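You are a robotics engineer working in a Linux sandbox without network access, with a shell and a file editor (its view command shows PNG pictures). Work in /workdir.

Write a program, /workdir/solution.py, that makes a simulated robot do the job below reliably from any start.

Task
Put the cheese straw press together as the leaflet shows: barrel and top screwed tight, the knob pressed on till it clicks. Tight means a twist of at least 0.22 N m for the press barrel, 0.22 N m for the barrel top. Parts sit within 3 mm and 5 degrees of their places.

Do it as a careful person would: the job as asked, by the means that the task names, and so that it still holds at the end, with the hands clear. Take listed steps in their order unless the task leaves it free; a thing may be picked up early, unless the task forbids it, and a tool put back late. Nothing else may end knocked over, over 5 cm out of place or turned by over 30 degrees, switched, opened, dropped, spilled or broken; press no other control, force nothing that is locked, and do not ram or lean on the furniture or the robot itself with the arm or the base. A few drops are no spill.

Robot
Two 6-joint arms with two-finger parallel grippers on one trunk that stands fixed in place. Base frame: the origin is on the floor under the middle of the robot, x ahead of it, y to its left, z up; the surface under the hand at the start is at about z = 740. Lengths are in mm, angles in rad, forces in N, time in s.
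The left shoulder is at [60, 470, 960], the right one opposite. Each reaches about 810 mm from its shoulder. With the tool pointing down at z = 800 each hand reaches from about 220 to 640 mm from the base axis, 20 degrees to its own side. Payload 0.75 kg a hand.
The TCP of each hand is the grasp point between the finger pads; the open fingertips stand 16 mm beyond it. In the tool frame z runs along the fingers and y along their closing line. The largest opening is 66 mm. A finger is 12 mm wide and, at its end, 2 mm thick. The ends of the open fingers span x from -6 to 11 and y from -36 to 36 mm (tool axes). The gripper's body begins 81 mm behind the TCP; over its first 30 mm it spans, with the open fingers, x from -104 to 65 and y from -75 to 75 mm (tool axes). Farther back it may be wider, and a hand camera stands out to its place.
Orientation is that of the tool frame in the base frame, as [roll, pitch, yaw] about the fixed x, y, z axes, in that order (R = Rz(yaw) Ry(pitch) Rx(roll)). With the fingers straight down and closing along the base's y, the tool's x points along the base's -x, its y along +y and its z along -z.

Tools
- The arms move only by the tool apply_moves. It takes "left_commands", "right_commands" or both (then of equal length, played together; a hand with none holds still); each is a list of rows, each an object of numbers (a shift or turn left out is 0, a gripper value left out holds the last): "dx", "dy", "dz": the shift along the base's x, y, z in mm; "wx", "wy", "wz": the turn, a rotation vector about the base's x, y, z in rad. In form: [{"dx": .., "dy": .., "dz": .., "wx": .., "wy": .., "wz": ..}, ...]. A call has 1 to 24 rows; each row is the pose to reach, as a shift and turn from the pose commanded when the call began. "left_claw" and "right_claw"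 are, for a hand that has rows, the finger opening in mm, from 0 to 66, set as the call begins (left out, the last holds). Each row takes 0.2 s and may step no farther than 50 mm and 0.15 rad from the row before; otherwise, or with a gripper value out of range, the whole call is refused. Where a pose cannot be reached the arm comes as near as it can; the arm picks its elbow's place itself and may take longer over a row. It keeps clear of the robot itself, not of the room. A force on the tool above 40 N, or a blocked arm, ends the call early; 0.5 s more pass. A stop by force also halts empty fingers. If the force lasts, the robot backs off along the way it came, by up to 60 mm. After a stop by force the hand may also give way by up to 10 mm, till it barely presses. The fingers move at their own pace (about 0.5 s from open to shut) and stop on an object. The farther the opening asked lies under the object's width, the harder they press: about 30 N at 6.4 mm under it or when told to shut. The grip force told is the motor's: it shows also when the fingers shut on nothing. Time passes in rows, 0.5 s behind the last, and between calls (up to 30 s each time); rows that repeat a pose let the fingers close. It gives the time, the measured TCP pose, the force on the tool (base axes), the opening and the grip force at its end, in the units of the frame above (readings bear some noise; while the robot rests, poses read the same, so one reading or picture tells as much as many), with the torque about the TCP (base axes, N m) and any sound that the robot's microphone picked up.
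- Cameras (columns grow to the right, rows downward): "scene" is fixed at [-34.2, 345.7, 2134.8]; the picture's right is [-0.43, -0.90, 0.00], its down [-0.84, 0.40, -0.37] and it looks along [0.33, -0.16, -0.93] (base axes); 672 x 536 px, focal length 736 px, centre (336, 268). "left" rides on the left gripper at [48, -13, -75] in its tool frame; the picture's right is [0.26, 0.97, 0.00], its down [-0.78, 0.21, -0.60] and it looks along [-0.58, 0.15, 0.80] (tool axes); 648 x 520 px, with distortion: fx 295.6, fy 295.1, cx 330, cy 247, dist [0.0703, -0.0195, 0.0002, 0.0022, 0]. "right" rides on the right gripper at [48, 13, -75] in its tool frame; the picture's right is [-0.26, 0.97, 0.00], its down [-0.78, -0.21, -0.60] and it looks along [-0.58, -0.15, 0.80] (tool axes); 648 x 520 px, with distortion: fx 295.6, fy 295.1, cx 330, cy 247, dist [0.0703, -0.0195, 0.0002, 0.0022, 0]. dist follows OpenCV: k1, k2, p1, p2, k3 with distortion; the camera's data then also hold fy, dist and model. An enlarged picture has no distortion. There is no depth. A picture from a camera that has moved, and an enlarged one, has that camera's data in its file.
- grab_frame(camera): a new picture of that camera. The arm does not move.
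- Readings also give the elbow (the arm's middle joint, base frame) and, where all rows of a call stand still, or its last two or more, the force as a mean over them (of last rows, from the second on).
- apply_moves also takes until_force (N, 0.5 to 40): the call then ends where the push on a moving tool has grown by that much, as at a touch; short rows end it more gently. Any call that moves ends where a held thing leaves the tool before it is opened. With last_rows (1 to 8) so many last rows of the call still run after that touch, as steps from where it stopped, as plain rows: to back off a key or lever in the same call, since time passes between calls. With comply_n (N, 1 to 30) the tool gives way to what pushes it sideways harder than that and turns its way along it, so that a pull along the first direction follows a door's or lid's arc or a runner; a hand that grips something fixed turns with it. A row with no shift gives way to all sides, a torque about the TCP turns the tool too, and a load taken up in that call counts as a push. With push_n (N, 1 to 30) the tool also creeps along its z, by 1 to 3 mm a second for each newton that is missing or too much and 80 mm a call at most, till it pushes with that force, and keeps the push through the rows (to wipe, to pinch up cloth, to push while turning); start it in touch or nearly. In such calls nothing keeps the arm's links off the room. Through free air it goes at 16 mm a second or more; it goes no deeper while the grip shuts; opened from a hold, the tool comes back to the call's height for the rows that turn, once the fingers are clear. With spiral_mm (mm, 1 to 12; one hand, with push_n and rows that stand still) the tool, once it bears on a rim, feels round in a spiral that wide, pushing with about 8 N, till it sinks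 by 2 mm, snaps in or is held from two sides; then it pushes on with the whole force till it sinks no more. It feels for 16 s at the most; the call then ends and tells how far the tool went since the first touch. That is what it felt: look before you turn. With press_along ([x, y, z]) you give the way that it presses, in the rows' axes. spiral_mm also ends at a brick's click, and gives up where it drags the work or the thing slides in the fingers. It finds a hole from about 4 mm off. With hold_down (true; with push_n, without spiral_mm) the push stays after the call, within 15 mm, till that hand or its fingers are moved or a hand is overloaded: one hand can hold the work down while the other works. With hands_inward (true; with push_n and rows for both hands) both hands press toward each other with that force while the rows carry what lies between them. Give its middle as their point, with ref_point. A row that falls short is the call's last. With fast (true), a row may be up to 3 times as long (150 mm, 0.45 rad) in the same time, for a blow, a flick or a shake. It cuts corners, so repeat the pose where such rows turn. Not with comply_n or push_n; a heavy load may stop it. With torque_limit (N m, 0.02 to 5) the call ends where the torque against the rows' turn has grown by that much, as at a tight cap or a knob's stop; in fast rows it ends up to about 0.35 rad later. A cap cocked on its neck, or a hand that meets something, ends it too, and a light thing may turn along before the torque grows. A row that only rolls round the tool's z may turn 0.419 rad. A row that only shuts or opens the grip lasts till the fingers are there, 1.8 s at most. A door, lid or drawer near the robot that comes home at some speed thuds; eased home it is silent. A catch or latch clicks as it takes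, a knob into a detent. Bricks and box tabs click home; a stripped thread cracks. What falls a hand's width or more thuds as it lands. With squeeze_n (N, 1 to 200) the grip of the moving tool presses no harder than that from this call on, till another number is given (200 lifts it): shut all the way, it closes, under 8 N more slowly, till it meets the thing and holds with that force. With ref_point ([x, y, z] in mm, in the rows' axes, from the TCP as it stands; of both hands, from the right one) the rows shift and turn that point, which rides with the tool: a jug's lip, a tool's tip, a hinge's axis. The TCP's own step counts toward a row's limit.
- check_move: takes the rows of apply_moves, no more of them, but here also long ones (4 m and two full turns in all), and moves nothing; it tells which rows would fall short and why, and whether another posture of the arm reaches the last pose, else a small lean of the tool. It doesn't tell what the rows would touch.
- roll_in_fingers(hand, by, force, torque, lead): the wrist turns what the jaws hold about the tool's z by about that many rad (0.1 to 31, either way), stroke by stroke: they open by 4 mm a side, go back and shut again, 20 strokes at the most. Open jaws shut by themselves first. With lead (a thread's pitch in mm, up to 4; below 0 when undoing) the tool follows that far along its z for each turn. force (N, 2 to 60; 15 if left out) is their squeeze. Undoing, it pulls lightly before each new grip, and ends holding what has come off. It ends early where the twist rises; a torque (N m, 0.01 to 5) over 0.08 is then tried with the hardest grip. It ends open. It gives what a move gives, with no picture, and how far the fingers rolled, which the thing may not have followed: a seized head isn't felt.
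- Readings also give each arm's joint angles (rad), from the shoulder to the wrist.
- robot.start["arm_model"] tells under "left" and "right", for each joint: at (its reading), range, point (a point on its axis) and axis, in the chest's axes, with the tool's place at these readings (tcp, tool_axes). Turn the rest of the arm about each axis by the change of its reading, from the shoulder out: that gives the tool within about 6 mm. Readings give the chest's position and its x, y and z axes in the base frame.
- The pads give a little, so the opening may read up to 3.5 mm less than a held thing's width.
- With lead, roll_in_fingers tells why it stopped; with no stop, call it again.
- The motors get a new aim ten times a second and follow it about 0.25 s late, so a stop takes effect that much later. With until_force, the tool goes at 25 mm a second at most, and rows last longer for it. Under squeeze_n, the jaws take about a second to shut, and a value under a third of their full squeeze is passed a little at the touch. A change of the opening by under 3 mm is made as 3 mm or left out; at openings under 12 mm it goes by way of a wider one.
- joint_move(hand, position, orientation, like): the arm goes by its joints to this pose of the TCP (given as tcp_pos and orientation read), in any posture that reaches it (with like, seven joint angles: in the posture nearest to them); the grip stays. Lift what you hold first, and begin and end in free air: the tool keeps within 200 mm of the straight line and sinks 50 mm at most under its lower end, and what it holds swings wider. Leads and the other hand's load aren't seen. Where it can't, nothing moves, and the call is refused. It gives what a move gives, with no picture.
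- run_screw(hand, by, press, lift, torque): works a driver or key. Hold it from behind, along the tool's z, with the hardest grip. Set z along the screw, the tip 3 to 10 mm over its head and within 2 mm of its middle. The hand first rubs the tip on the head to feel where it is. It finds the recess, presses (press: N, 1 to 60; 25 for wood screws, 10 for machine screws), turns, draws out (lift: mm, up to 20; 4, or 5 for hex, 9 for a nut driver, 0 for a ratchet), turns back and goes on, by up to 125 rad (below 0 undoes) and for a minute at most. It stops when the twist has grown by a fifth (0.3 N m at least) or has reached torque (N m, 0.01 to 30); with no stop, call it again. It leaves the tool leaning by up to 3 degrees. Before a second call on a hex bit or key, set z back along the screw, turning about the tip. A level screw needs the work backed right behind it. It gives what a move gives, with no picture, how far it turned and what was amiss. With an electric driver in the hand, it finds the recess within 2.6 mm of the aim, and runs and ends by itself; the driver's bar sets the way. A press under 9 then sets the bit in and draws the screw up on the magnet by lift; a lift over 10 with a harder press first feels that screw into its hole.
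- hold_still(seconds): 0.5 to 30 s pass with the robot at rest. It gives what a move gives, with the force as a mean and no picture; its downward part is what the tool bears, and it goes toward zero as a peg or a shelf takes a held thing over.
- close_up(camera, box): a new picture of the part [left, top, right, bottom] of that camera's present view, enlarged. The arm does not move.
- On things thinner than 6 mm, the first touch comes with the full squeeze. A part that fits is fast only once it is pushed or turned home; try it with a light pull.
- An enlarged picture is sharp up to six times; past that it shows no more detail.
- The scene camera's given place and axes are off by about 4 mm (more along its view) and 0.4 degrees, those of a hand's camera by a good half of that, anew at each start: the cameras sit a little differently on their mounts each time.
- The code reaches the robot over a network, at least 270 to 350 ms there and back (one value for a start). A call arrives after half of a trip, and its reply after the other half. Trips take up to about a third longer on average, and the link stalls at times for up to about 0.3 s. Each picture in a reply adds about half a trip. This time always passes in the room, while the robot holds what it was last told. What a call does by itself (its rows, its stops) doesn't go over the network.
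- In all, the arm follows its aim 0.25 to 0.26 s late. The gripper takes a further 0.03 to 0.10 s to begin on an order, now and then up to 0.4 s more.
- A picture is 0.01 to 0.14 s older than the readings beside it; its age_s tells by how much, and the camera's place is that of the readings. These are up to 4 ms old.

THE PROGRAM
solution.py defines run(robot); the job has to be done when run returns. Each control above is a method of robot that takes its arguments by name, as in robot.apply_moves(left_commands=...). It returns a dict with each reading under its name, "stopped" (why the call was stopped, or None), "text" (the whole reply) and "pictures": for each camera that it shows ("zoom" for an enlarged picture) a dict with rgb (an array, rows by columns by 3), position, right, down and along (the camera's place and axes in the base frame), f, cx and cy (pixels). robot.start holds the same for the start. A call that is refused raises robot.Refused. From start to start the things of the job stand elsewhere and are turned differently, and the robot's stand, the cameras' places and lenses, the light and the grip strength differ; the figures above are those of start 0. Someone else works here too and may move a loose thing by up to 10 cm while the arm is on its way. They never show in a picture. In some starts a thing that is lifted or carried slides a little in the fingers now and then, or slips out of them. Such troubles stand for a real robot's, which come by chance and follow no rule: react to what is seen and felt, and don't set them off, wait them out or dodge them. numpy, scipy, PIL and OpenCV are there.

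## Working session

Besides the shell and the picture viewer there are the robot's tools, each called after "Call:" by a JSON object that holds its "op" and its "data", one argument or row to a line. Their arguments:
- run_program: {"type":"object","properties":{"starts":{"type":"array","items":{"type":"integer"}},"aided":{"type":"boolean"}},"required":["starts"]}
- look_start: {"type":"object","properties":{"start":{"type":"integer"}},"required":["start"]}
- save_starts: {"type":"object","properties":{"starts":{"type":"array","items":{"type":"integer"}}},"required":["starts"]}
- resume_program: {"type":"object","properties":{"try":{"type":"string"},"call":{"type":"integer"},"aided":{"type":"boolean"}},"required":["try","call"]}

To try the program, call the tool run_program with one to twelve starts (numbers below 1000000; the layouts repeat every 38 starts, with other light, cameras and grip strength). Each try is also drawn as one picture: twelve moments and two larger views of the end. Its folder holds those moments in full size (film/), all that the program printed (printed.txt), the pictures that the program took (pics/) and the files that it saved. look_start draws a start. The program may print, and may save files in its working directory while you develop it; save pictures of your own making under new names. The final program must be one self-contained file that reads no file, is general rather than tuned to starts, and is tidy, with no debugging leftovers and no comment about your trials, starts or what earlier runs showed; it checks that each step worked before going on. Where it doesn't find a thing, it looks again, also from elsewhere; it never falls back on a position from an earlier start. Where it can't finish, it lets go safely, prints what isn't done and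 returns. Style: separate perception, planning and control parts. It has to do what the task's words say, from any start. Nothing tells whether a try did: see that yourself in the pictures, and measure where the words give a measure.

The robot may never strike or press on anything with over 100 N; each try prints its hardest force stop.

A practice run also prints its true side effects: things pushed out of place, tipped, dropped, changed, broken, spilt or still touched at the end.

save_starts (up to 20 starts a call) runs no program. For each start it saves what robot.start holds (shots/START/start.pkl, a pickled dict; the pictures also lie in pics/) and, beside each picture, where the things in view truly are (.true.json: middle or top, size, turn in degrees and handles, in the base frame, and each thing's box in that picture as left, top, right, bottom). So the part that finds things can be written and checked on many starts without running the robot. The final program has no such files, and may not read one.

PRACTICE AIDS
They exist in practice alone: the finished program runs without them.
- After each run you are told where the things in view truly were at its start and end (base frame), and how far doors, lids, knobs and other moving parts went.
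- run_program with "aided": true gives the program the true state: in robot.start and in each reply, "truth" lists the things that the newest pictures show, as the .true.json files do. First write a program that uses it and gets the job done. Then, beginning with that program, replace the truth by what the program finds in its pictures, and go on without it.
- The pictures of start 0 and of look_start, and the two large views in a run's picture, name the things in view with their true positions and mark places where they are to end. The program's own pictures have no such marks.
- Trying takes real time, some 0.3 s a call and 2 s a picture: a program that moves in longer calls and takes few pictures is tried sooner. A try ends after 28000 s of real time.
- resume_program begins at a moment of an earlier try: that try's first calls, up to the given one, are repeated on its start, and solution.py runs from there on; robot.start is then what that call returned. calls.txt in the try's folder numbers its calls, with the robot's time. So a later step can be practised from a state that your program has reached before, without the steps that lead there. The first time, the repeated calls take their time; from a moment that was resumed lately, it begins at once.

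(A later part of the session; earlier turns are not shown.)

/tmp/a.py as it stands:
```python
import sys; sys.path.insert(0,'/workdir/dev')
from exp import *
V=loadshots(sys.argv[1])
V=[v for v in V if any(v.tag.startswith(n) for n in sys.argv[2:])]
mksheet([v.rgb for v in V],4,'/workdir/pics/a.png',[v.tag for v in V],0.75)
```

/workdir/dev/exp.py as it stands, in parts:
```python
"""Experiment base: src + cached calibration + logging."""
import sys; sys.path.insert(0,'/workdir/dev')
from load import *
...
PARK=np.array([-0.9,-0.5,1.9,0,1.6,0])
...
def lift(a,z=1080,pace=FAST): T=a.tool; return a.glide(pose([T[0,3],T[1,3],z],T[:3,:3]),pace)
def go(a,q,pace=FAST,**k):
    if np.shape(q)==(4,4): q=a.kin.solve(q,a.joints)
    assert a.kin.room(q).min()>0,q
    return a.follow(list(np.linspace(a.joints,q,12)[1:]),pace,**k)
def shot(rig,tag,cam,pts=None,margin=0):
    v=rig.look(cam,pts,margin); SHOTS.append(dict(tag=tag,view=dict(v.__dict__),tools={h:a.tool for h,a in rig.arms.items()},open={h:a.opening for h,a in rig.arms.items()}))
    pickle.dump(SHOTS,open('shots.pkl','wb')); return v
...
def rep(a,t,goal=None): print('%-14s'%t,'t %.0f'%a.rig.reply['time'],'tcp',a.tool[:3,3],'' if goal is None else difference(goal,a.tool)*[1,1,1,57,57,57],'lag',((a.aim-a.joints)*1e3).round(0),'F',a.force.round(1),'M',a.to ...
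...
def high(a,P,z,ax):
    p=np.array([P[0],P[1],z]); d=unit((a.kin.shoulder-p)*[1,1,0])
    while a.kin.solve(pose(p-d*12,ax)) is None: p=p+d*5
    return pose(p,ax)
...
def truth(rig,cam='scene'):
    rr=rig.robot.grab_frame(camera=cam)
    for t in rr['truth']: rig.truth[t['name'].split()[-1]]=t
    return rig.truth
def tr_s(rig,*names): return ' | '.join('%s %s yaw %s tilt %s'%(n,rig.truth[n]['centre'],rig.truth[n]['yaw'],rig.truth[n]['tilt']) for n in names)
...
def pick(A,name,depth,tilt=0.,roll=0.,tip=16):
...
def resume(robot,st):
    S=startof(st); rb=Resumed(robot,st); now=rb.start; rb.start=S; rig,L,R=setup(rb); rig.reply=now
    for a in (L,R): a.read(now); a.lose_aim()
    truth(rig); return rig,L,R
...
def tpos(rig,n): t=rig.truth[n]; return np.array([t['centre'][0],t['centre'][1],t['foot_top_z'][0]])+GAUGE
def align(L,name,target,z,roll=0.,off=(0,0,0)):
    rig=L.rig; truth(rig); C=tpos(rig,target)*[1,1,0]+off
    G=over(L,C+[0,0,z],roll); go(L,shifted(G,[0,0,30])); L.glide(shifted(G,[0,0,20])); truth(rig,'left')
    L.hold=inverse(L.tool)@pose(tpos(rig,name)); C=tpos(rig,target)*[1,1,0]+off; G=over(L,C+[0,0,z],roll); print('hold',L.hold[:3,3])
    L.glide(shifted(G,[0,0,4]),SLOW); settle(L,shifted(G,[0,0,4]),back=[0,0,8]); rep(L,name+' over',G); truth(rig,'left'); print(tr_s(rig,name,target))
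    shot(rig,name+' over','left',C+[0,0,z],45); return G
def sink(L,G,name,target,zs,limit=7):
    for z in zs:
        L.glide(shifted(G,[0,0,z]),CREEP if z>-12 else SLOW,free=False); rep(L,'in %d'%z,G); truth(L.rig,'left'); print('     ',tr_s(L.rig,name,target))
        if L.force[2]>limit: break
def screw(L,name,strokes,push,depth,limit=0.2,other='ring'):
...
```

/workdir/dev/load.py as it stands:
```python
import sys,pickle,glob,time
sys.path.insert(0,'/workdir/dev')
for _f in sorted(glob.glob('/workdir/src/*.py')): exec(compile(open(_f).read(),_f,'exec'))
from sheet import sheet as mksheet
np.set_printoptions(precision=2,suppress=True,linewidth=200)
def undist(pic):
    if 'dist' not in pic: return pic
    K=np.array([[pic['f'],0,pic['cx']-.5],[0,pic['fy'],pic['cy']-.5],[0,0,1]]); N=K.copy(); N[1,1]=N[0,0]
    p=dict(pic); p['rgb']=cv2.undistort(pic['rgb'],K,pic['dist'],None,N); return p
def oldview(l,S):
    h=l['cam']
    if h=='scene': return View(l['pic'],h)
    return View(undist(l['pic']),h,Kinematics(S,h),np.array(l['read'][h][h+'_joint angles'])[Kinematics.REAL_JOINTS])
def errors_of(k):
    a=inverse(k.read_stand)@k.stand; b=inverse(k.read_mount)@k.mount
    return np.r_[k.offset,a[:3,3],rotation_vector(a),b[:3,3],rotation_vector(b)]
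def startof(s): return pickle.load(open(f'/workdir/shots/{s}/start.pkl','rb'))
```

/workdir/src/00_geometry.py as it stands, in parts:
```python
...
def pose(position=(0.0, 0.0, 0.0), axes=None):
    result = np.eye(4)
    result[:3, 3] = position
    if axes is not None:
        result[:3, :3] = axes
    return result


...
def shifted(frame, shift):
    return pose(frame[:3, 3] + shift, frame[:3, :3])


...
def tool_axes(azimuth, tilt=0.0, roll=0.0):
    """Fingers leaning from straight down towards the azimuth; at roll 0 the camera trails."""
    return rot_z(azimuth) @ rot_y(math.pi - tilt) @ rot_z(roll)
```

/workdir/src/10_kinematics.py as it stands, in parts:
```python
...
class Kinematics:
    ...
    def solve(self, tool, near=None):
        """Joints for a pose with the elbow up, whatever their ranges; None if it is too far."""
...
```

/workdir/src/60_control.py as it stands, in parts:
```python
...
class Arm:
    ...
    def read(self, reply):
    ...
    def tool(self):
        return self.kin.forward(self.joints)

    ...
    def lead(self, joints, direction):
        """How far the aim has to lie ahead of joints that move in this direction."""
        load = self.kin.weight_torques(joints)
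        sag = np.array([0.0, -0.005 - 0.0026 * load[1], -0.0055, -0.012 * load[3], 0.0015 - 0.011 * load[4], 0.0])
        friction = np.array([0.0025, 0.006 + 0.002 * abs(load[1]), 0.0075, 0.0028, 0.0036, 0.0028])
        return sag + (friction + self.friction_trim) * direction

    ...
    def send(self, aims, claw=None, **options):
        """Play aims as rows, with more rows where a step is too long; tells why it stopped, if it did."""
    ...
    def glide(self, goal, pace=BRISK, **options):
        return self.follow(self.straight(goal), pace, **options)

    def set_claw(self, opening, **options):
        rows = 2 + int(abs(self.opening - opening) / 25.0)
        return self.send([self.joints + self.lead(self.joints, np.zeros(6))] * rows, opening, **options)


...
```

Call:
{"op": "resume_program", "data": {
  "try": "016_start0",
  "call": 137,
  "aided": true
}}

```text
start 0: the program ran to its end; ended at 402 s after 83 calls; force stops 0; side effects: press top is still touched; press top does not stay where it was left; picture: runs/017_start0/film.png
truly, at the start (base frame, mm): press foot ring middle [461.0, 154.0, 758.0], turned -87.0 degrees; star die middle [545.0, 423.0, 756.0], turned -83.0 degrees; plunger middle [382.0, -104.0, 832.0], turned -62.0 degrees; finger yoke middle [393.0, 593.0, 755.0], turned 165.0 degrees; stop collar middle [383.0, 134.0, 749.0], turned -165.0 degrees; press barrel middle [573.0, 252.0, 795.0], turned -56.0 degrees; barrel top middle [392.0, 252.0, 748.0], turned 139.0 degrees; palm knob middle [569.0, -10.0, 765.0], turned -165.0 degrees; maple board middle [450.0, -100.0, 745.0], turned -92.0 degrees; maple board middle [459.0, 514.0, 745.0], turned -74.0 degrees; leaflet middle [800.0, 235.0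, 873.0], turned -81.0 degrees
truly, at the end (base frame, mm): press foot ring middle [460.0, 150.0, 758.0], turned -173.0 degrees; plunger middle [461.0, 150.0, 837.0], turned -28.0 degrees; finger yoke middle [461.0, 150.0, 858.0], turned 141.0 degrees; stop collar middle [383.0, 134.0, 749.0], turned -165.0 degrees; press barrel middle [460.0, 150.0, 820.0], turned -163.0 degrees; barrel top middle [461.0, 150.0, 927.0], turned 133.0 degrees; palm knob middle [391.0, -10.0, 765.0], turned -152.0 degrees; maple board middle [450.0, -100.0, 745.0], turned -92.0 degrees; leaflet middle [800.0, 235.0, 873.0], turned -81.0 degrees; maple board middle [459.0, 514.0, 745.0], turned -74.0 degrees
 -120.12   -0.22   -0.26   -0.11] lag [-0.  3. -9. -0.  1.  5.] F [ 0.2 -0.1  1.8] M [0.07 0.17 0.02] open 8.8 29.8  
      plunger [460.0, 151.0, 838.0] yaw -28.0 tilt 1 | barrel [460.0, 150.0, 820.0] yaw -163.0 tilt 0
plunger [461.0, 150.0, 837.0] yaw -28.0 tilt 0 | barrel [460.0, 150.0, 820.0] yaw -163.0 tilt 0
grip yoke      t 334 tcp [395.68 591.41 771.37] [ 0.26 -0.95  0.37 -0.12 -0.12 -0.14] lag [ -0. -19.  -5.  -0.   1.  -0.] F [ 0.1  0.1 -0.7] M [-0.01  0.02  0.01] open 58.9 29.9  
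hold [ 2.79  0.   21.36]
hold [ 1.7  -0.89 22.14]
yoke over      t 350 tcp [459.71 147.46 949.88] [-0.57 -0.18  2.74  0.01  0.18  0.04] lag [ -0. -46.   1.  -4.  -1.  -3.] F [ 6.9 -5.1  0.6] M [0.05 0.12 0.  ] open 58.9 29.6  
yoke [459.0, 150.0, 933.0] yaw 142.0 tilt 0 | barrel [460.0, 150.0, 820.0] yaw -163.0 tilt 0
in -3          t 356 tcp [460.29 147.51 893.36] [ 0.01 -0.13 -3.78  0.04 -0.19 -0.26] lag [-1. -4. -3.  6.  4.  5.] F [ 0.5 -0.8  1.7] M [0.06 0.07 0.01] open 58.9 30.4  
      yoke [460.0, 150.0, 877.0] yaw 141.0 tilt 0 | barrel [460.0, 150.0, 820.0] yaw -163.0 tilt 0
in -8          t 359 tcp [460.25 147.6  889.16] [-0.03 -0.04 -7.98 -0.09 -0.33 -0.23] lag [-1. -0. -6.  5.  8.  5.] F [ 1.2 -0.9  1.7] M [ 0.05  0.08 -0.03] open 58.9 29.9  
      yoke [460.0, 150.0, 872.0] yaw 141.0 tilt 0 | barrel [460.0, 150.0, 820.0] yaw -163.0 tilt 0
in -16         t 361 tcp [459.78 147.68 879.47] [ -0.5    0.04 -17.67  -0.06   0.08  -0.1 ] lag [ 0. -5. -4.  1.  4.  5.] F [-1.4  0.8  1.2] M [ 0.01 -0.04  0.03] open 58.9 29.7  
      yoke [460.0, 151.0, 863.0] yaw 142.0 tilt 0 | barrel [460.0, 150.0, 820.0] yaw -163.0 tilt 0
in -20         t 363 tcp [460.62 147.33 877.23] [  0.33  -0.31 -19.91  -0.02  -0.03  -0.14] lag [-0. -5. -3. -3. -1.  5.] F [-1.7  1.4  1. ] M [0.02 0.11 0.01] open 58.9 29.8  
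      yoke [461.0, 150.0, 860.0] yaw 142.0 tilt 0 | barrel [460.0, 150.0, 820.0] yaw -163.0 tilt 0
yoke [461.0, 150.0, 858.0] yaw 142.0 tilt 0 | barrel [460.0, 150.0, 820.0] yaw -163.0 tilt 0
grip top       t 380 tcp [395.36 250.13 765.83] [ 1.25 -0.52  1.83 -0.12 -0.34  0.01] lag [  0. -21.  -5.   0.   1.   1.] F [ 0.6 -0.2 -0.1] M [0.03 0.09 0.01] open 56.4 29.8  
hold [ 3.69  0.   25.8 ]
hold [ 3.31 -0.49 26.48]
top over       t 401 tcp [462.21 146.51 944.61] [-0.09  0.18  3.13  0.24  0.1  -0.16] lag [-1. -6.  5. -1. -6.  4.] F [ 0.6 -0.3  1.2] M [ 0.02  0.17 -0.02] open 56.4 30.3  
top [461.0, 150.0, 927.0] yaw 133.0 tilt 1 | plunger [461.0, 150.0, 837.0] yaw -28.0 tilt 0
```

```bash
cd /workdir; cat runs/017_start0/printed.txt | cut -c1-200 | head -26| sed 's/  */ /g'; tail -2 runs/017_start0/calls.txt; python /tmp/a.py runs/017_start0/shots.pkl ""; cat > solution.py <<'E'
import sys; sys.path.insert(0,'/workdir/dev')
from exp import *
def run(robot):
    rig,L,R=resume(robot,0); truth(rig,'left'); G=L.tool
    L.aim=L.joints+np.array([-1,-6,5,-1,-6,4])*1e-3
    C=tpos(rig,'barrel')*[1,1,0]+[0,0,820]
    d=C-R.kin.shoulder; az=math.atan2(d[1],d[0])
    for roll in (0,np.pi):
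        ax=tool_axes(az,1.5,roll); print(ax[:,0],R.kin.solve(pose(C,ax)))
    ax=tool_axes(az,1.5,np.pi if tool_axes(az,1.5)[2,0]>0 else 0); H=pose(C-ax@[2.5,0,9],ax)
    R.set_claw(66); P=shifted(H,-ax[:,2]*130+[0,0,60]); print(R.kin.solve(P)); go(R,shifted(P,[0,0,100])); R.glide(P); R.glide(shifted(H,-ax[:,2]*60)); rep(R,'near',H)
    shot(rig,'side','right'); shot(rig,'side','right',C+[0,0,90],50)
    sink(L,G,'top','plunger',[-5,-10,-14,-18,-25,-40,-47,-50,-53,-56])
    shot(rig,'side','right',C+[0,0,70],50)
    R.glide(H,SLOW); rep(R,'at',H); R.set_claw(0); R.set_claw(0); rep(R,'hold',H); truth(rig,'left'); print(tr_s(rig,'barrel','top')); shot(rig,'side','right'); shot(rig,'s','scene',C,200)
    screw(L,'top',5,8,9,0.3,'barrel')
    rep(R,'hold',H); print(tr_s(rig,'yoke','plunger'))
E
```

```text
[[ -0.49 0.87 -0.01 2.09]
 [ 0.87 0.49 0. 0.5 ]
 [ 0.01 -0.01 -1. 154.47]
 [ 0. 0. 0. 1. ]]
hold [ -0.01 -1.11 157.47]
plunger over t 294 tcp [ 458.93 148.55 1036.81] [-0.15 -0.32 4.34 -0.08 -0.16 -0.06] lag [ -1. -44. 1. -2. 0. 0.] F [ 7.8 -6.1 2.7] M [0.04 0.11 0.01] open 8.8 29.9 
plunger [459.0, 151.0, 963.0] yaw -28.0 tilt 0 | barrel [460.0, 150.0, 820.0] yaw -163.0 tilt 0
in -3 t 298 tcp [ 458.7 148.77 1030.12] [-0.38 -0.1 -2.35 -0.16 -0.27 -0.09] lag [ -1. -40. -7. 1. 5. 1.] F [ 7.6 -6.1 2.2] M [-0.01 0.1 -0.03] open 8.8 30.3 
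 plunger [459.0, 151.0, 956.0] yaw -28.0 tilt 0 | barrel [460.0, 150.0, 820.0] yaw -163.0 tilt 0
in -8 t 300 tcp [ 459.31 148.29 1022.89] [ 0.23 -0.59 -9.58 -0.08 -0.19 -0.08] lag [-1. -1. -6. 1. 7. 1.] F [ 1.5 -1.3 1.8] M [ 0.03 0.04 -0.04] open 8.8 29.6 
 plunger [460.0, 151.0, 948.0] yaw -28.0 tilt 0 | barrel [460.0, 150.0, 820.0] yaw -163.0 tilt 0
in -20 t 302 tcp [ 459.31 148.67 1013.82] [ 0.23 -0.2 -18.65 -0.12 -0.25 -0.06] lag [ -0. -44. 3. 1. -1. 1.] F [ 7.6 -5.7 2. ] M [-0.01 0.12 0.03] open 8.8 30.2 
 plunger [460.0, 151.0, 940.0] yaw -28.0 tilt 0 | barrel [460.0, 150.0, 820.0] yaw -163.0 tilt 0
in -60 t 306 tcp [458.79 148.96 976.09] [ -0.29 0.09 -56.38 -0.08 -0.29 -0.26] lag [ -1. -41. 5. 2. -6. 4.] F [ 6.7 -5.4 0.7] M [0.01 0.06 0.03] open 8.8 29.9 
 plunger [460.0, 151.0, 902.0] yaw -28.0 tilt 1 | barrel [460.0, 150.0, 820.0] yaw -163.0 tilt 0
in -100 t 309 tcp [457.94 148.54 932.17] [ -1.14 -0.34 -100.3 -0.24 -0.06 -0.09] lag [-1. 2. -7. 0. 5. 4.] F [ 1. -0.5 1.1] M [ 0.11 0.05 -0.01] open 8.8 30.1 
 plunger [459.0, 151.0, 858.0] yaw -28.0 tilt 1 | barrel [460.0, 150.0, 820.0] yaw -163.0 tilt 0
in -112 t 311 tcp [458.2 148.95 920.13] [ -0.88 0.08 -112.34 -0.15 -0.08 -0.1 ] lag [-0. 2. -7. -4. 4. 1.] F [ 0.6 -0.9 1.6] M [0.01 0.05 0.02] open 8.8 29.6 
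 plunger [459.0, 151.0, 846.0] yaw -28.0 tilt 1 | barrel [460.0, 150.0, 820.0] yaw -163.0 tilt 0
in -118 t 313 tcp [458.42 148.88 914.27] [ -0.66 0.01 -118.2 -0.16 -0.1 -0.12] lag [-0. 1. -5. -1. 4. 2.] F [ 0.6 -0.4 1.4] M [-0.06 -0.01 0. ] open 8.8 29.9 
 plunger [459.0, 151.0, 840.0] yaw -28.0 tilt 1 | barrel [460.0, 150.0, 820.0] yaw -163.0 tilt 0
in -122 t 316 tcp [459.16 148.72 912.35] [ 0.08 -0.15 -120.12 -0.22 -0.26 -0.11] lag [-0. 3. -9. -0. 1. 5.] F [ 0.2 -0.1 1.8] M [0.07 0.17 0.02] open 8.8 29.8 
 plunger [460.0, 151.0, 838.0] yaw -28.0 tilt 1 | barrel [460.0, 150.0, 820.0] yaw -163.0 tilt 0
plunger [461.0, 150.0, 837.0] yaw -28.0 tilt 0 | barrel [460.0, 150.0, 820.0] yaw -163.0 tilt 0
grip yoke t 334 tcp [395.68 591.41 771.37] [ 0.26 -0.95 0.37 -0.12 -0.12 -0.14] lag [ -0. -19. -5. -0. 1. -0.] F [ 0.1 0.1 -0.7] M [-0.01 0.02 0.01] open 58.9 29.9 
hold [ 2.79 0. 21.36]
219 401.6 s grab_frame
220 402.0 s close_up
```

View /workdir/pics/a.png

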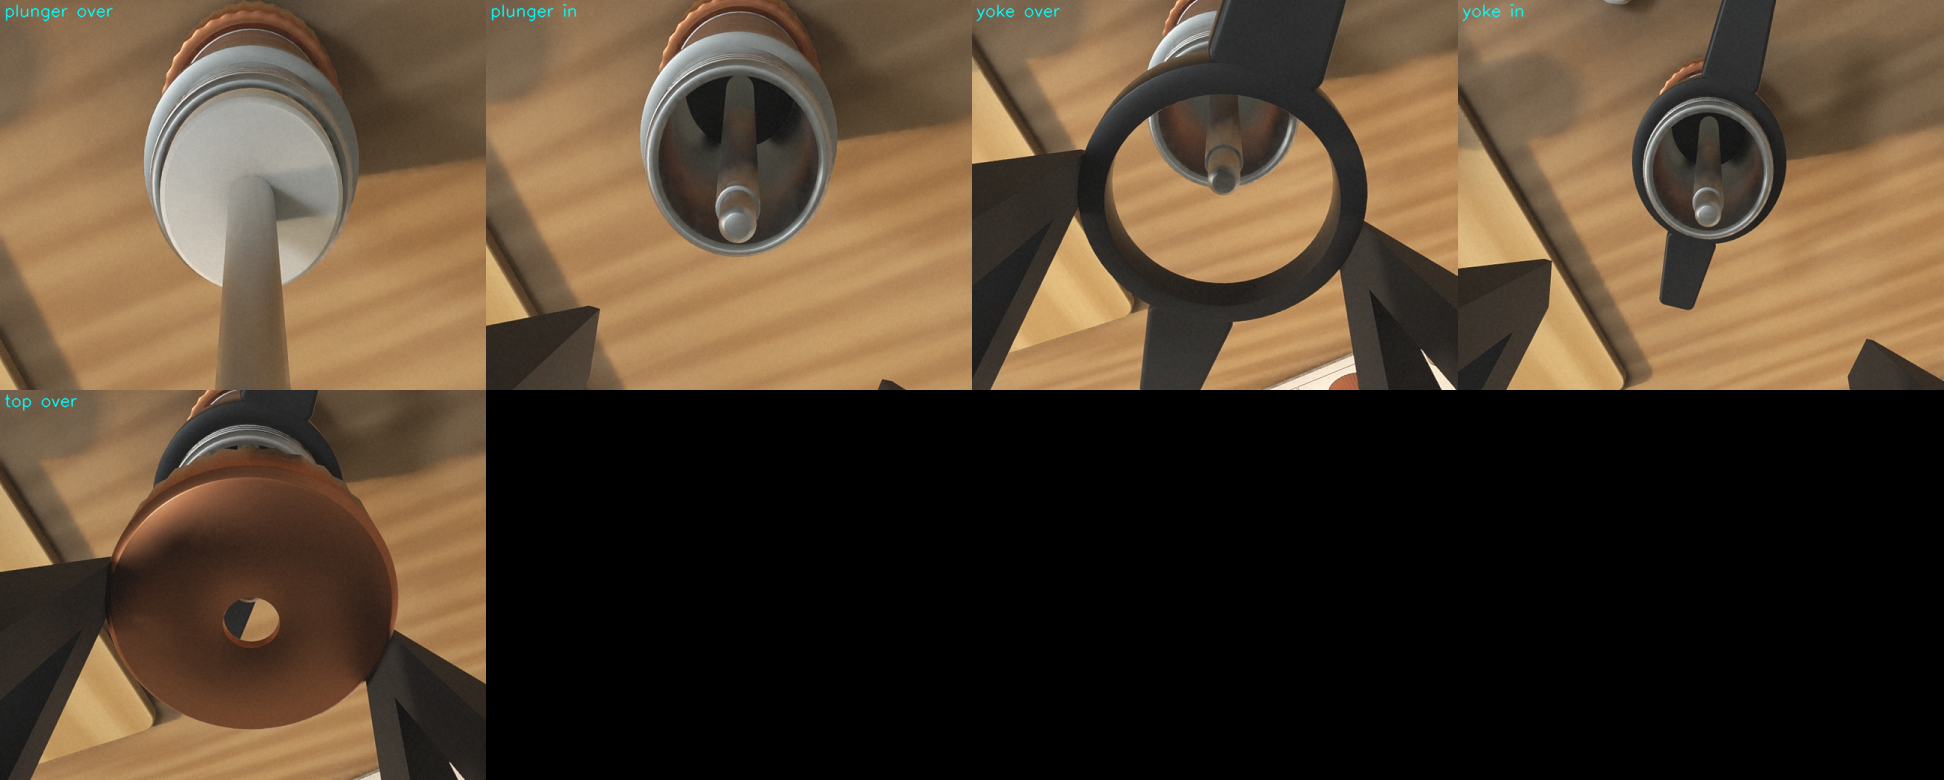

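Call:
{"op": "resume_program", "data": {
  "try": "017_start0",
  "call": 220,
  "aided": true
}}

```text
start 0: the program crashed; ended at 405 s after 3 calls; force stops 0; side effects: press top is still touched; picture: runs/018_start0/film.png
truly, at the start (base frame, mm): press foot ring middle [461.0, 154.0, 758.0], turned -87.0 degrees; star die middle [545.0, 423.0, 756.0], turned -83.0 degrees; plunger middle [382.0, -104.0, 832.0], turned -62.0 degrees; finger yoke middle [393.0, 593.0, 755.0], turned 165.0 degrees; stop collar middle [383.0, 134.0, 749.0], turned -165.0 degrees; press barrel middle [573.0, 252.0, 795.0], turned -56.0 degrees; barrel top middle [392.0, 252.0, 748.0], turned 139.0 degrees; palm knob middle [569.0, -10.0, 765.0], turned -165.0 degrees; maple board middle [450.0, -100.0, 745.0], turned -92.0 degrees; maple board middle [459.0, 514.0, 745.0], turned -74.0 degrees; leaflet middle [800.0, 235.0, 873.0], turned -81.0 degrees
truly, at the end (base frame, mm): press foot ring middle [460.0, 150.0, 758.0], turned -173.0 degrees; plunger middle [461.0, 150.0, 837.0], turned -28.0 degrees; finger yoke middle [461.0, 150.0, 858.0], turned 141.0 degrees; stop collar middle [383.0, 134.0, 749.0], turned -165.0 degrees; press barrel middle [460.0, 150.0, 820.0], turned -163.0 degrees; barrel top middle [461.0, 151.0, 926.0], turned 133.0 degrees; palm knob middle [391.0, -10.0, 765.0], turned -152.0 degrees; maple board middle [450.0, -100.0, 745.0], turned -92.0 degrees; leaflet middle [800.0, 235.0, 873.0], turned -81.0 degrees; maple board middle [459.0, 514.0, 745.0], turned -74.0 degrees
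[-0.04 -0.06 -1.  ] [0.99 1.17 1.08 3.16 0.58 3.19]
[0.04 0.06 1.  ] [0.99 1.17 1.08 3.16 0.58 0.04]
[0.99 0.67 1.91 3.16 0.9  3.19]
Traceback (most recent call last):
  File "solution.py", line 11, in run
    R.set_claw(66); P=shifted(H,-ax[:,2]*130+[0,0,60]); print(R.kin.solve(P)); go(R,shifted(P,[0,0,100])); R.glide(P); R.glide(shifted(H,-ax[:,2]*60)); rep(R,'near',H)
                                                                               ~~^^^^^^^^^^^^^^^^^^^^^^^^
  File "/workdir/dev/exp.py", line 18, in go
    assert a.kin.room(q).min()>0,q
           ^^^^^^^^^^^^^^^^^^^^^
AssertionError: [ 0.99  0.41  1.91 -3.12  0.65 -3.1 ]
```

```bash
cd /workdir; python - <<'E'
s=open('solution.py').read()
s=s.replace("go(R,shifted(P,[0,0,100]));","q=R.kin.solve(shifted(P,[0,0,100]),np.array([0,0,0,0,-1,0.])); go(R,q); print(q,R.joints);")
open('solution.py','w').write(s)
E
```

```text
(no output)
```

Call:
{"op": "resume_program", "data": {
  "try": "017_start0",
  "call": 220,
  "aided": true
}}

```text
start 0: the program ran to its end; ended at 559 s after 78 calls; force stops 0; side effects: press barrel is still touched; press top is still touched; picture: runs/019_start0/film.png
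truly, at the start (base frame, mm): press foot ring middle [461.0, 154.0, 758.0], turned -87.0 degrees; star die middle [545.0, 423.0, 756.0], turned -83.0 degrees; plunger middle [382.0, -104.0, 832.0], turned -62.0 degrees; finger yoke middle [393.0, 593.0, 755.0], turned 165.0 degrees; stop collar middle [383.0, 134.0, 749.0], turned -165.0 degrees; press barrel middle [573.0, 252.0, 795.0], turned -56.0 degrees; barrel top middle [392.0, 252.0, 748.0], turned 139.0 degrees; palm knob middle [569.0, -10.0, 765.0], turned -165.0 degrees; maple board middle [450.0, -100.0, 745.0], turned -92.0 degrees; maple board middle [459.0, 514.0, 745.0], turned -74.0 degrees; leaflet middle [800.0, 235.0, 873.0], turned -81.0 degrees
truly, at the end (base frame, mm): press foot ring middle [461.0, 151.0, 758.0], turned -175.0 degrees; plunger middle [463.0, 151.0, 838.0], turned -29.0 degrees; finger yoke middle [462.0, 151.0, 858.0], turned -148.0 degrees; stop collar middle [383.0, 134.0, 749.0], turned -165.0 degrees; press barrel middle [462.0, 151.0, 820.0], turned -164.0 degrees; barrel top middle [463.0, 151.0, 872.0], turned 124.0 degrees; palm knob middle [391.0, -10.0, 765.0], turned -152.0 degrees; maple board middle [450.0, -100.0, 745.0], turned -92.0 degrees; leaflet middle [800.0, 235.0, 873.0], turned -81.0 degrees; maple board middle [459.0, 514.0, 745.0], turned -74.0 degrees
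 140.29 822.58] [ 0.1  -0.31 -0.55 -0.29 -0.16 -0.05] lag [ -0. -29.  -6.   0.  -7.  -0.] F [0.7 0.6 0.4] M [-0.11  0.08 -0.01] open 47.3 30.1  
barrel [462.0, 150.0, 820.0] yaw -163.0 tilt 0 | top [462.0, 150.0, 881.0] yaw 132.0 tilt 0
grip           t 462 tcp [461.74 147.32 897.79]  lag [ -0. -25.  -5.   0.   1.  -0.] F [-3.6  2.1  0.1] M [-0.13 -0.02  0.07] open 56.3 28.9  
turned         t 473 tcp [463.52 148.76 891.51]  lag [  3.   9.   5.   5.  11. -12.] F [ 4.5 -1.8 12.3] M [ 0.   -0.05  0.01] open 55.2 26.5  
     q6 -2.89 top [460.0, 151.0, 878.0] yaw 161.0 tilt 1 | barrel [461.0, 151.0, 820.0] yaw -163.0 tilt 1
grip           t 492 tcp [458.88 149.49 888.14]  lag [  0. -25.  -6.  -1.   2.   1.] F [ 1.4 -1.7  1.7] M [0.1  0.05 0.03] open 56.7 30.0  
turned         t 503 tcp [458.58 150.63 882.03]  lag [ 3. 10.  4. -2.  6. -3.] F [-0.6  0.  11.1] M [-0.11 -0.17  0.03] open 56.2 28.5  
     q6 -2.90 top [460.0, 151.0, 875.0] yaw -124.0 tilt 0 | barrel [461.0, 151.0, 820.0] yaw -163.0 tilt 0
grip           t 523 tcp [458.52 150.34 886.85]  lag [  0. -24.  -6.  -0.   2.   0.] F [ 1.  -1.2  0.2] M [ 0.07  0.02 -0.02] open 56.4 29.7  
turned         t 534 tcp [458.19 150.64 882.55]  lag [ 1. 12.  5. -0.  5. -6.] F [ 3.1 -2.6 13.5] M [ 0.14 -0.06  0.  ] open 56.2 29.0  
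     q6 -2.90 top [461.0, 151.0, 873.0] yaw -97.0 tilt 0 | barrel [461.0, 151.0, 820.0] yaw -163.0 tilt 0
grip           t 554 tcp [458.28 150.46 883.61]  lag [ -0. -25.  -6.   0.   1.  -0.] F [-1.5  0.6 -2.7] M [ 0.02 -0.14  0.04] open 56.7 30.0  
turned         t 559 tcp [455.57 150.6  881.16]  lag [0. 0. 0. 0. 0. 0.] F [-0.5  0.2  3.4] M [ 0.    0.01 -0.31] open 56.4 29.2 stopped in row 20 (left hand): the torque grew by the amount asked; the commanded pose is now the measured one ['stopped in row 20 (left hand): the torque grew by the amount asked; the commanded pose is now the measured one']
     q6 0.48 top [463.0, 151.0, 872.0] yaw 124.0 tilt 1 | barrel [462.0, 151.0, 820.0] yaw -164.0 tilt 1
hold           t 559 tcp [453.68 140.07 822.85] [ 0.06 -0.54 -0.28  0.08  0.16 -0.14] lag [ -0. -29.  -7.  -2.  -4.  -7.] F [ 0.4  0.4 -0.3] M [-0.06  0.11  0.22] open 47.3 29.9 stopped in row 20 (left hand): the torque grew by the amount asked; the commanded pose is now the measured one ['stopped in row 20 (left hand): the torque grew by the amount asked; the commanded pose is now the measured one']
yoke [462.0, 151.0, 858.0] yaw -148.0 tilt 1 | plunger [463.0, 151.0, 838.0] yaw -29.0 tilt 1
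```

```bash
cd /workdir; cat runs/019_start0/printed.txt | cut -c1-220 | sed 's/  */ /g' | head -36; tail -2 runs/019_start0/calls.txt; python /tmp/a.py runs/019_start0/shots.pkl ""
```

```text
[-0.04 -0.06 -1. ] [0.99 1.17 1.08 3.16 0.58 3.19]
[0.04 0.06 1. ] [0.99 1.17 1.08 3.16 0.58 0.04]
[0.99 0.67 1.91 3.16 0.9 3.19]
[ 0.99 0.41 1.91 0.02 -0.7 0.04] [ 0.99 0.41 1.92 0.02 -0.71 0.05]
near t 417 tcp [421.95 89.58 826.83] [-31.67 -51.03 3.7 -0.12 -0.03 -0.01] lag [ 2. -4. -13. 5. -3. -0.] F [-2.5 -4.2 2.5] M [ 0.08 -0.05 0.03] open 66.0 0.0 
in -5 t 420 tcp [461.73 146.86 938.82] [-0.31 0.16 -5.69 0.12 0.15 0. ] lag [ -0. -48. 3. -0. -4. -0.] F [ 3. -2.2 -1.8] M [-0.12 -0.11 0.03] open 56.4 29.8 
 top [461.0, 151.0, 922.0] yaw 132.0 tilt 1 | plunger [461.0, 150.0, 837.0] yaw -28.0 tilt 0
in -10 t 422 tcp [461.8 146.96 934.63] [-0.25 0.26 -9.89 0. 0. -0.03] lag [ 0. -24. -0. 0. -1. 1.] F [ 3.4 -2.8 0.7] M [ 0.07 0.12 -0.01] open 56.4 30.7 
 top [461.0, 151.0, 917.0] yaw 132.0 tilt 1 | plunger [461.0, 150.0, 837.0] yaw -28.0 tilt 0
in -14 t 424 tcp [462.21 146.46 930.41] [ 0.17 -0.24 -14.1 0.11 0.14 -0.05] lag [-0. -7. 8. 0. -8. 1.] F [ 0.2 -0.6 1. ] M [0.04 0.12 0.02] open 56.4 29.6 
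 top [461.0, 150.0, 913.0] yaw 132.0 tilt 1 | plunger [461.0, 150.0, 837.0] yaw -28.0 tilt 0
in -18 t 426 tcp [462.11 146.58 926.44] [ 0.07 -0.12 -18.07 0.05 0.08 -0.02] lag [ -0. -27. 5. -0. -5. 0.] F [ 4. -2.9 0.4] M [0.07 0.07 0. ] open 56.4 30.5 
 top [461.0, 150.0, 909.0] yaw 132.0 tilt 1 | plunger [461.0, 150.0, 837.0] yaw -28.0 tilt 0
in -25 t 429 tcp [461.79 147.32 919.35] [ -0.25 0.62 -25.16 0.16 0.13 0. ] lag [ 0. -4. 2. 1. -5. 0.] F [ 0. -0.2 0.9] M [ 0.07 0.09 -0.02] open 56.4 30.3 
 top [461.0, 151.0, 902.0] yaw 132.0 tilt 1 | plunger [461.0, 150.0, 837.0] yaw -28.0 tilt 0
in -40 t 431 tcp [461.85 146.86 904.45] [ -0.2 0.16 -40.06 0.13 0.13 -0.12] lag [-0. -5. 4. 0. -6. 2.] F [ 0.4 -0.6 1.4] M [0.04 0.08 0.01] open 56.4 30.0 
 top [461.0, 151.0, 887.0] yaw 132.0 tilt 1 | plunger [461.0, 150.0, 838.0] yaw -28.0 tilt 0
in -47 t 433 tcp [461.96 146.65 897.83] [ -0.09 -0.05 -46.68 0.15 0.17 -0.19] lag [-0. -6. 8. 0. -9. 6.] F [ 1. -1. 4.7] M [ 0. 0.18 -0.04] open 56.4 29.7 
 top [461.0, 151.0, 881.0] yaw 132.0 tilt 0 | plunger [461.0, 151.0, 838.0] yaw -28.0 tilt 0
in -50 t 435 tcp [462.04 147.47 897.94] [ -0.01 0.77 -46.57 -0.16 -0.23 -0.1 ] lag [ 1. -16. -2. 0. -2. 5.] F [ 3.9 -1.8 6.9] M [ 0.05 0.21 -0.01] open 56.4 29.9 
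 top [461.0, 151.0, 881.0] yaw 132.0 tilt 0 | plunger [461.0, 151.0, 838.0] yaw -28.0 tilt 0
in -53 t 438 tcp [463.27 146.36 897.85] [ 1.22 -0.34 -46.66 -0.43 -0.57 -0.06] lag [ 1. 7. -4. 0. -3. 5.] F [-5.6 4. 6.7] M [0.01 0.06 0. ] open 56.4 30.2 
 top [462.0, 150.0, 881.0] yaw 132.0 tilt 1 | plunger [462.0, 150.0, 838.0] yaw -28.0 tilt 1
in -56 t 440 tcp [463.47 146.33 897.37] [ 1.43 -0.37 -47.14 -0.54 -0.83 -0.1 ] lag [ 1. 13. 3. 2. -2. 5.] F [ 1.4 -0.3 15.9] M [ 0.14 0.19 -0.02] open 56.4 30.0 
 top [462.0, 150.0, 881.0] yaw 132.0 tilt 1 | plunger [462.0, 150.0, 838.0] yaw -28.0 tilt 1
at t 444 tcp [454.39 139.75 822.65] [ 0.77 -0.86 -0.48 -0.25 -0.09 -0.14] lag [ 1. -4. -13. 1. -4. 4.] F [-3.9 -5.6 3.1] M [ 0.07 -0.07 0.03] open 66.0 0.0 
hold t 447 tcp [453.72 140.29 822.58] [ 0.1 -0.31 -0.55 -0.29 -0.16 -0.05] lag [ -0. -29. -6. 0. -7. -0.] F [0.7 0.6 0.4] M [-0.11 0.08 -0.01] open 47.3 30.1 
barrel [462.0, 150.0, 820.0] yaw -163.0 tilt 0 | top [462.0, 150.0, 881.0] yaw 132.0 tilt 0
grip t 462 tcp [461.74 147.32 897.79] lag [ -0. -25. -5. 0. 1. -0.] F [-3.6 2.1 0.1] M [-0.13 -0.02 0.07] open 56.3 28.9 
turned t 473 tcp [463.52 148.76 891.51] lag [ 3. 9. 5. 5. 11. -12.] F [ 4.5 -1.8 12.3] M [ 0. -0.05 0.01] open 55.2 26.5 
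 q6 -2.89 top [460.0, 151.0, 878.0] yaw 161.0 tilt 1 | barrel [461.0, 151.0, 820.0] yaw -163.0 tilt 1
grip t 492 tcp [458.88 149.49 888.14] lag [ 0. -25. -6. -1. 2. 1.] F [ 1.4 -1.7 1.7] M [0.1 0.05 0.03] open 56.7 30.0 
turned t 503 tcp [458.58 150.63 882.03] lag [ 3. 10. 4. -2. 6. -3.] F [-0.6 0. 11.1] M [-0.11 -0.17 0.03] open 56.2 28.5 
 q6 -2.90 top [460.0, 151.0, 875.0] yaw -124.0 tilt 0 | barrel [461.0, 151.0, 820.0] yaw -163.0 tilt 0
grip t 523 tcp [458.52 150.34 886.85] lag [ 0. -24. -6. -0. 2. 0.] F [ 1. -1.2 0.2] M [ 0.07 0.02 -0.02] open 56.4 29.7 
turned t 534 tcp [458.19 150.64 882.55] lag [ 1. 12. 5. -0. 5. -6.] F [ 3.1 -2.6 13.5] M [ 0.14 -0.06 0. ] open 56.2 29.0 
297 558.8 s apply_moves
298 559.1 s grab_frame
```

View /workdir/pics/a.png

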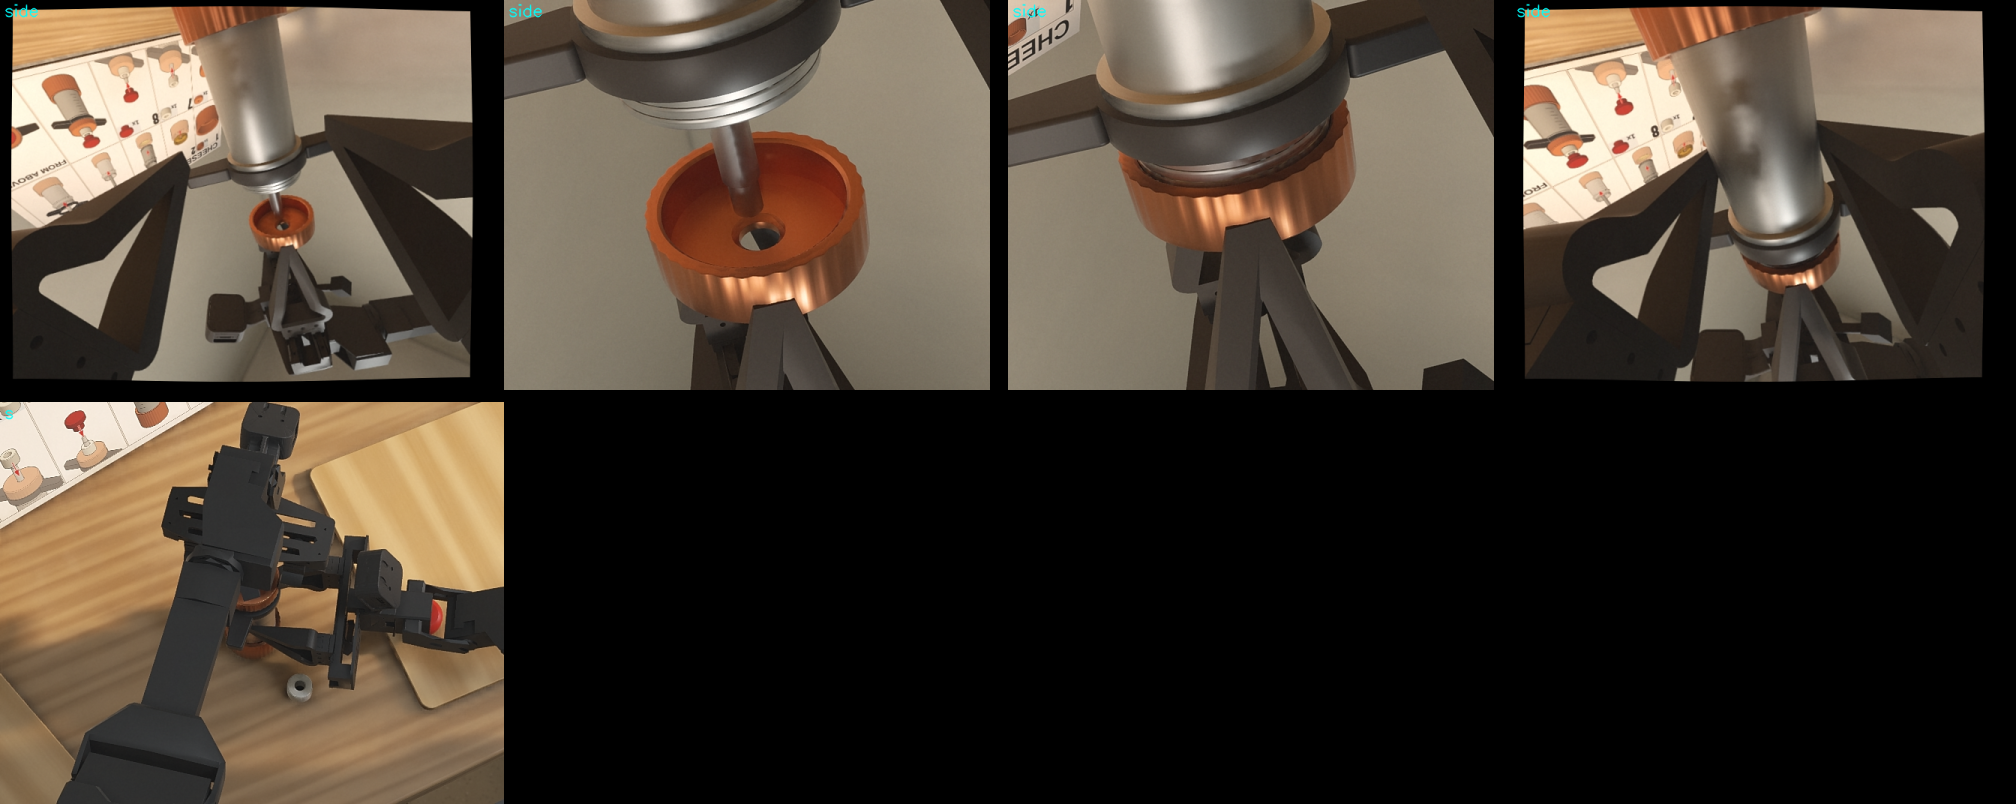

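```bash
cd /workdir
cat > solution.py <<'E'
import sys; sys.path.insert(0,'/workdir/dev')
from exp import *
def run(robot):
    rig,L,R=resume(robot,0); truth(rig,'left'); 
    L.aim=L.joints.copy(); R.aim=R.joints+np.array([0,-29,-7,-2,-4,-7])*1e-3
    q=L.joints.copy(); base=q+L.lead(q,np.zeros(6))
    for a in (0.0,0.01,0.02,0.03,0.04,0.05,0.06,0.07,0.08,0.1,0.12,0.16,0.2,0.3,0.1,0.05,0.0):
        L.send([base+np.eye(6)[5]*a*L.kin.sense]*3); rep(L,'  twist %.2f'%a); truth(rig,'left'); print('     q6 %.3f'%(L.joints[5]-q[5]),'R',R.torque,tr_s(rig,'top','barrel'))
    L.set_claw(66); lift(L,1000); R.set_claw(66); T=R.tool; R.glide(shifted(T,-T[:3,2]*70))
    truth(rig); pick(L,'collar',7); L.glide(high(L,L.tool[:3,3],1000,L.tool[:3,:3]))
    G=align(L,'collar','plunger',919); shot(rig,'collar','right',tpos(rig,'plunger')+[0,0,165],35)
    sink(L,G,'collar','plunger',[-3,-8,-12,-16,-25,-36]); L.set_claw(40); lift(L,1000); truth(rig,'left'); print(tr_s(rig,'collar','plunger','top'))
    R.glide(shifted(R.tool,[0,0,150])); go(R,PARK)
    pick(L,'knob',8); L.glide(high(L,L.tool[:3,3],1000,L.tool[:3,:3]))
    G=align(L,'knob','plunger',919)
    sink(L,G,'knob','plunger',[-2,-4,-6,-8,-10,-12,-14,-16,-18,-20,-22,-24],30)
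    L.set_claw(60); lift(L,1000); truth(rig,'left'); print(tr_s(rig,'knob','plunger','collar')); go(L,PARK)
E
```

```text
(no output)
```

Call:
{"op": "resume_program", "data": {
  "try": "019_start0",
  "call": 298,
  "aided": true
}}

```text
start 0: the program ran to its end; ended at 744 s after 139 calls; force stops 0; side effects: none; picture: runs/020_start0/film.png
truly, at the start (base frame, mm): press foot ring middle [461.0, 154.0, 758.0], turned -87.0 degrees; star die middle [545.0, 423.0, 756.0], turned -83.0 degrees; plunger middle [382.0, -104.0, 832.0], turned -62.0 degrees; finger yoke middle [393.0, 593.0, 755.0], turned 165.0 degrees; stop collar middle [383.0, 134.0, 749.0], turned -165.0 degrees; press barrel middle [573.0, 252.0, 795.0], turned -56.0 degrees; barrel top middle [392.0, 252.0, 748.0], turned 139.0 degrees; palm knob middle [569.0, -10.0, 765.0], turned -165.0 degrees; maple board middle [450.0, -100.0, 745.0], turned -92.0 degrees; maple board middle [459.0, 514.0, 745.0], turned -74.0 degrees; leaflet middle [800.0, 235.0, 873.0], turned -81.0 degrees
truly, at the end (base frame, mm): press foot ring middle [489.0, 129.0, 758.0], turned -177.0 degrees; plunger middle [489.0, 129.0, 837.0], turned -30.0 degrees; finger yoke middle [489.0, 130.0, 858.0], turned -150.0 degrees; stop collar middle [489.0, 129.0, 889.0], turned -156.0 degrees; press barrel middle [489.0, 129.0, 820.0], turned -166.0 degrees; barrel top middle [489.0, 129.0, 871.0], turned 128.0 degrees; palm knob middle [489.0, 129.0, 923.0], turned -136.0 degrees
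nob [489.0, 128.0, 924.0] yaw -136.0 tilt 0 | plunger [489.0, 129.0, 838.0] yaw -30.0 tilt 0
in -10         t 719 tcp [487.71 127.45 942.49] [ -0.27   0.51 -10.09  -0.01   0.01  -0.02] lag [  1. -24.  -5.  -0.   4.   1.] F [ 6.1 -4.3  6.8] M [ 0.17  0.07 -0.01] open 38.5 30.3  
      knob [489.0, 129.0, 924.0] yaw -136.0 tilt 0 | plunger [489.0, 130.0, 837.0] yaw -30.0 tilt 0
in -12         t 721 tcp [488.32 126.91 942.41] [  0.34  -0.03 -10.18  -0.12  -0.22   0.02] lag [ 0. -2. -5.  1. -0. -0.] F [-0.1 -0.   8.3] M [0.11 0.22 0.  ] open 38.5 30.2  
      knob [490.0, 129.0, 924.0] yaw -136.0 tilt 0 | plunger [489.0, 129.0, 838.0] yaw -30.0 tilt 0
in -14         t 723 tcp [488.13 126.92 942.33] [  0.16  -0.03 -10.26  -0.1   -0.27  -0.  ] lag [-0. -1.  5.  2. -5. -0.] F [-3.   2.7  9.3] M [0.04 0.   0.01] open 38.5 30.7  
      knob [489.0, 129.0, 924.0] yaw -136.0 tilt 0 | plunger [489.0, 129.0, 838.0] yaw -30.0 tilt 0
in -16         t 725 tcp [488.24 126.81 942.22] [  0.26  -0.13 -10.36  -0.1   -0.32  -0.01] lag [ -1.  -1.  11.   5. -11.  -1.] F [ 2.9 -1.2 13.9] M [ 0.19  0.24 -0.04] open 38.5 30.2  
      knob [489.0, 129.0, 924.0] yaw -136.0 tilt 0 | plunger [489.0, 129.0, 838.0] yaw -30.0 tilt 0
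in -18         t 727 tcp [488.53 126.41 942.14] [  0.56  -0.53 -10.45  -0.22  -0.45  -0.02] lag [ -1.   0.  16.   5. -13.  -0.] F [ 3.3 -1.6 16.6] M [ 0.22  0.21 -0.04] open 38.5 29.7  
      knob [490.0, 128.0, 924.0] yaw -136.0 tilt 0 | plunger [489.0, 129.0, 838.0] yaw -30.0 tilt 0
in -20         t 729 tcp [488.48 126.49 942.03] [  0.5   -0.45 -10.55  -0.5   -0.86  -0.01] lag [-1. 11.  4.  5. -2. -1.] F [ 3.2 -1.4 17.5] M [ 0.18  0.2  -0.01] open 38.5 30.0  
      knob [490.0, 128.0, 923.0] yaw -136.0 tilt 1 | plunger [489.0, 129.0, 838.0] yaw -30.0 tilt 0
in -22         t 732 tcp [488.38 126.79 941.25] [  0.4   -0.16 -11.33  -0.54  -0.93  -0.01] lag [-1. 14.  2.  6. -2. -1.] F [ 2.2 -0.5 16.8] M [0.18 0.21 0.02] open 38.5 29.6  ['heard: snap']
      knob [490.0, 129.0, 923.0] yaw -136.0 tilt 0 | plunger [489.0, 129.0, 838.0] yaw -30.0 tilt 0
in -24         t 734 tcp [488.63 126.6  941.22] [  0.66  -0.34 -11.36  -0.63  -1.04  -0.02] lag [-0. 15.  6.  6. -5. -0.] F [-0.4  0.6 17.7] M [ 0.27  0.18 -0.01] open 38.5 29.9  
      knob [490.0, 128.0, 923.0] yaw -136.0 tilt 0 | plunger [490.0, 129.0, 838.0] yaw -30.0 tilt 0
knob [489.0, 129.0, 923.0] yaw -136.0 tilt 0 | plunger [489.0, 129.0, 837.0] yaw -30.0 tilt 0 | collar [489.0, 129.0, 889.0] yaw -156.0 tilt 0
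```

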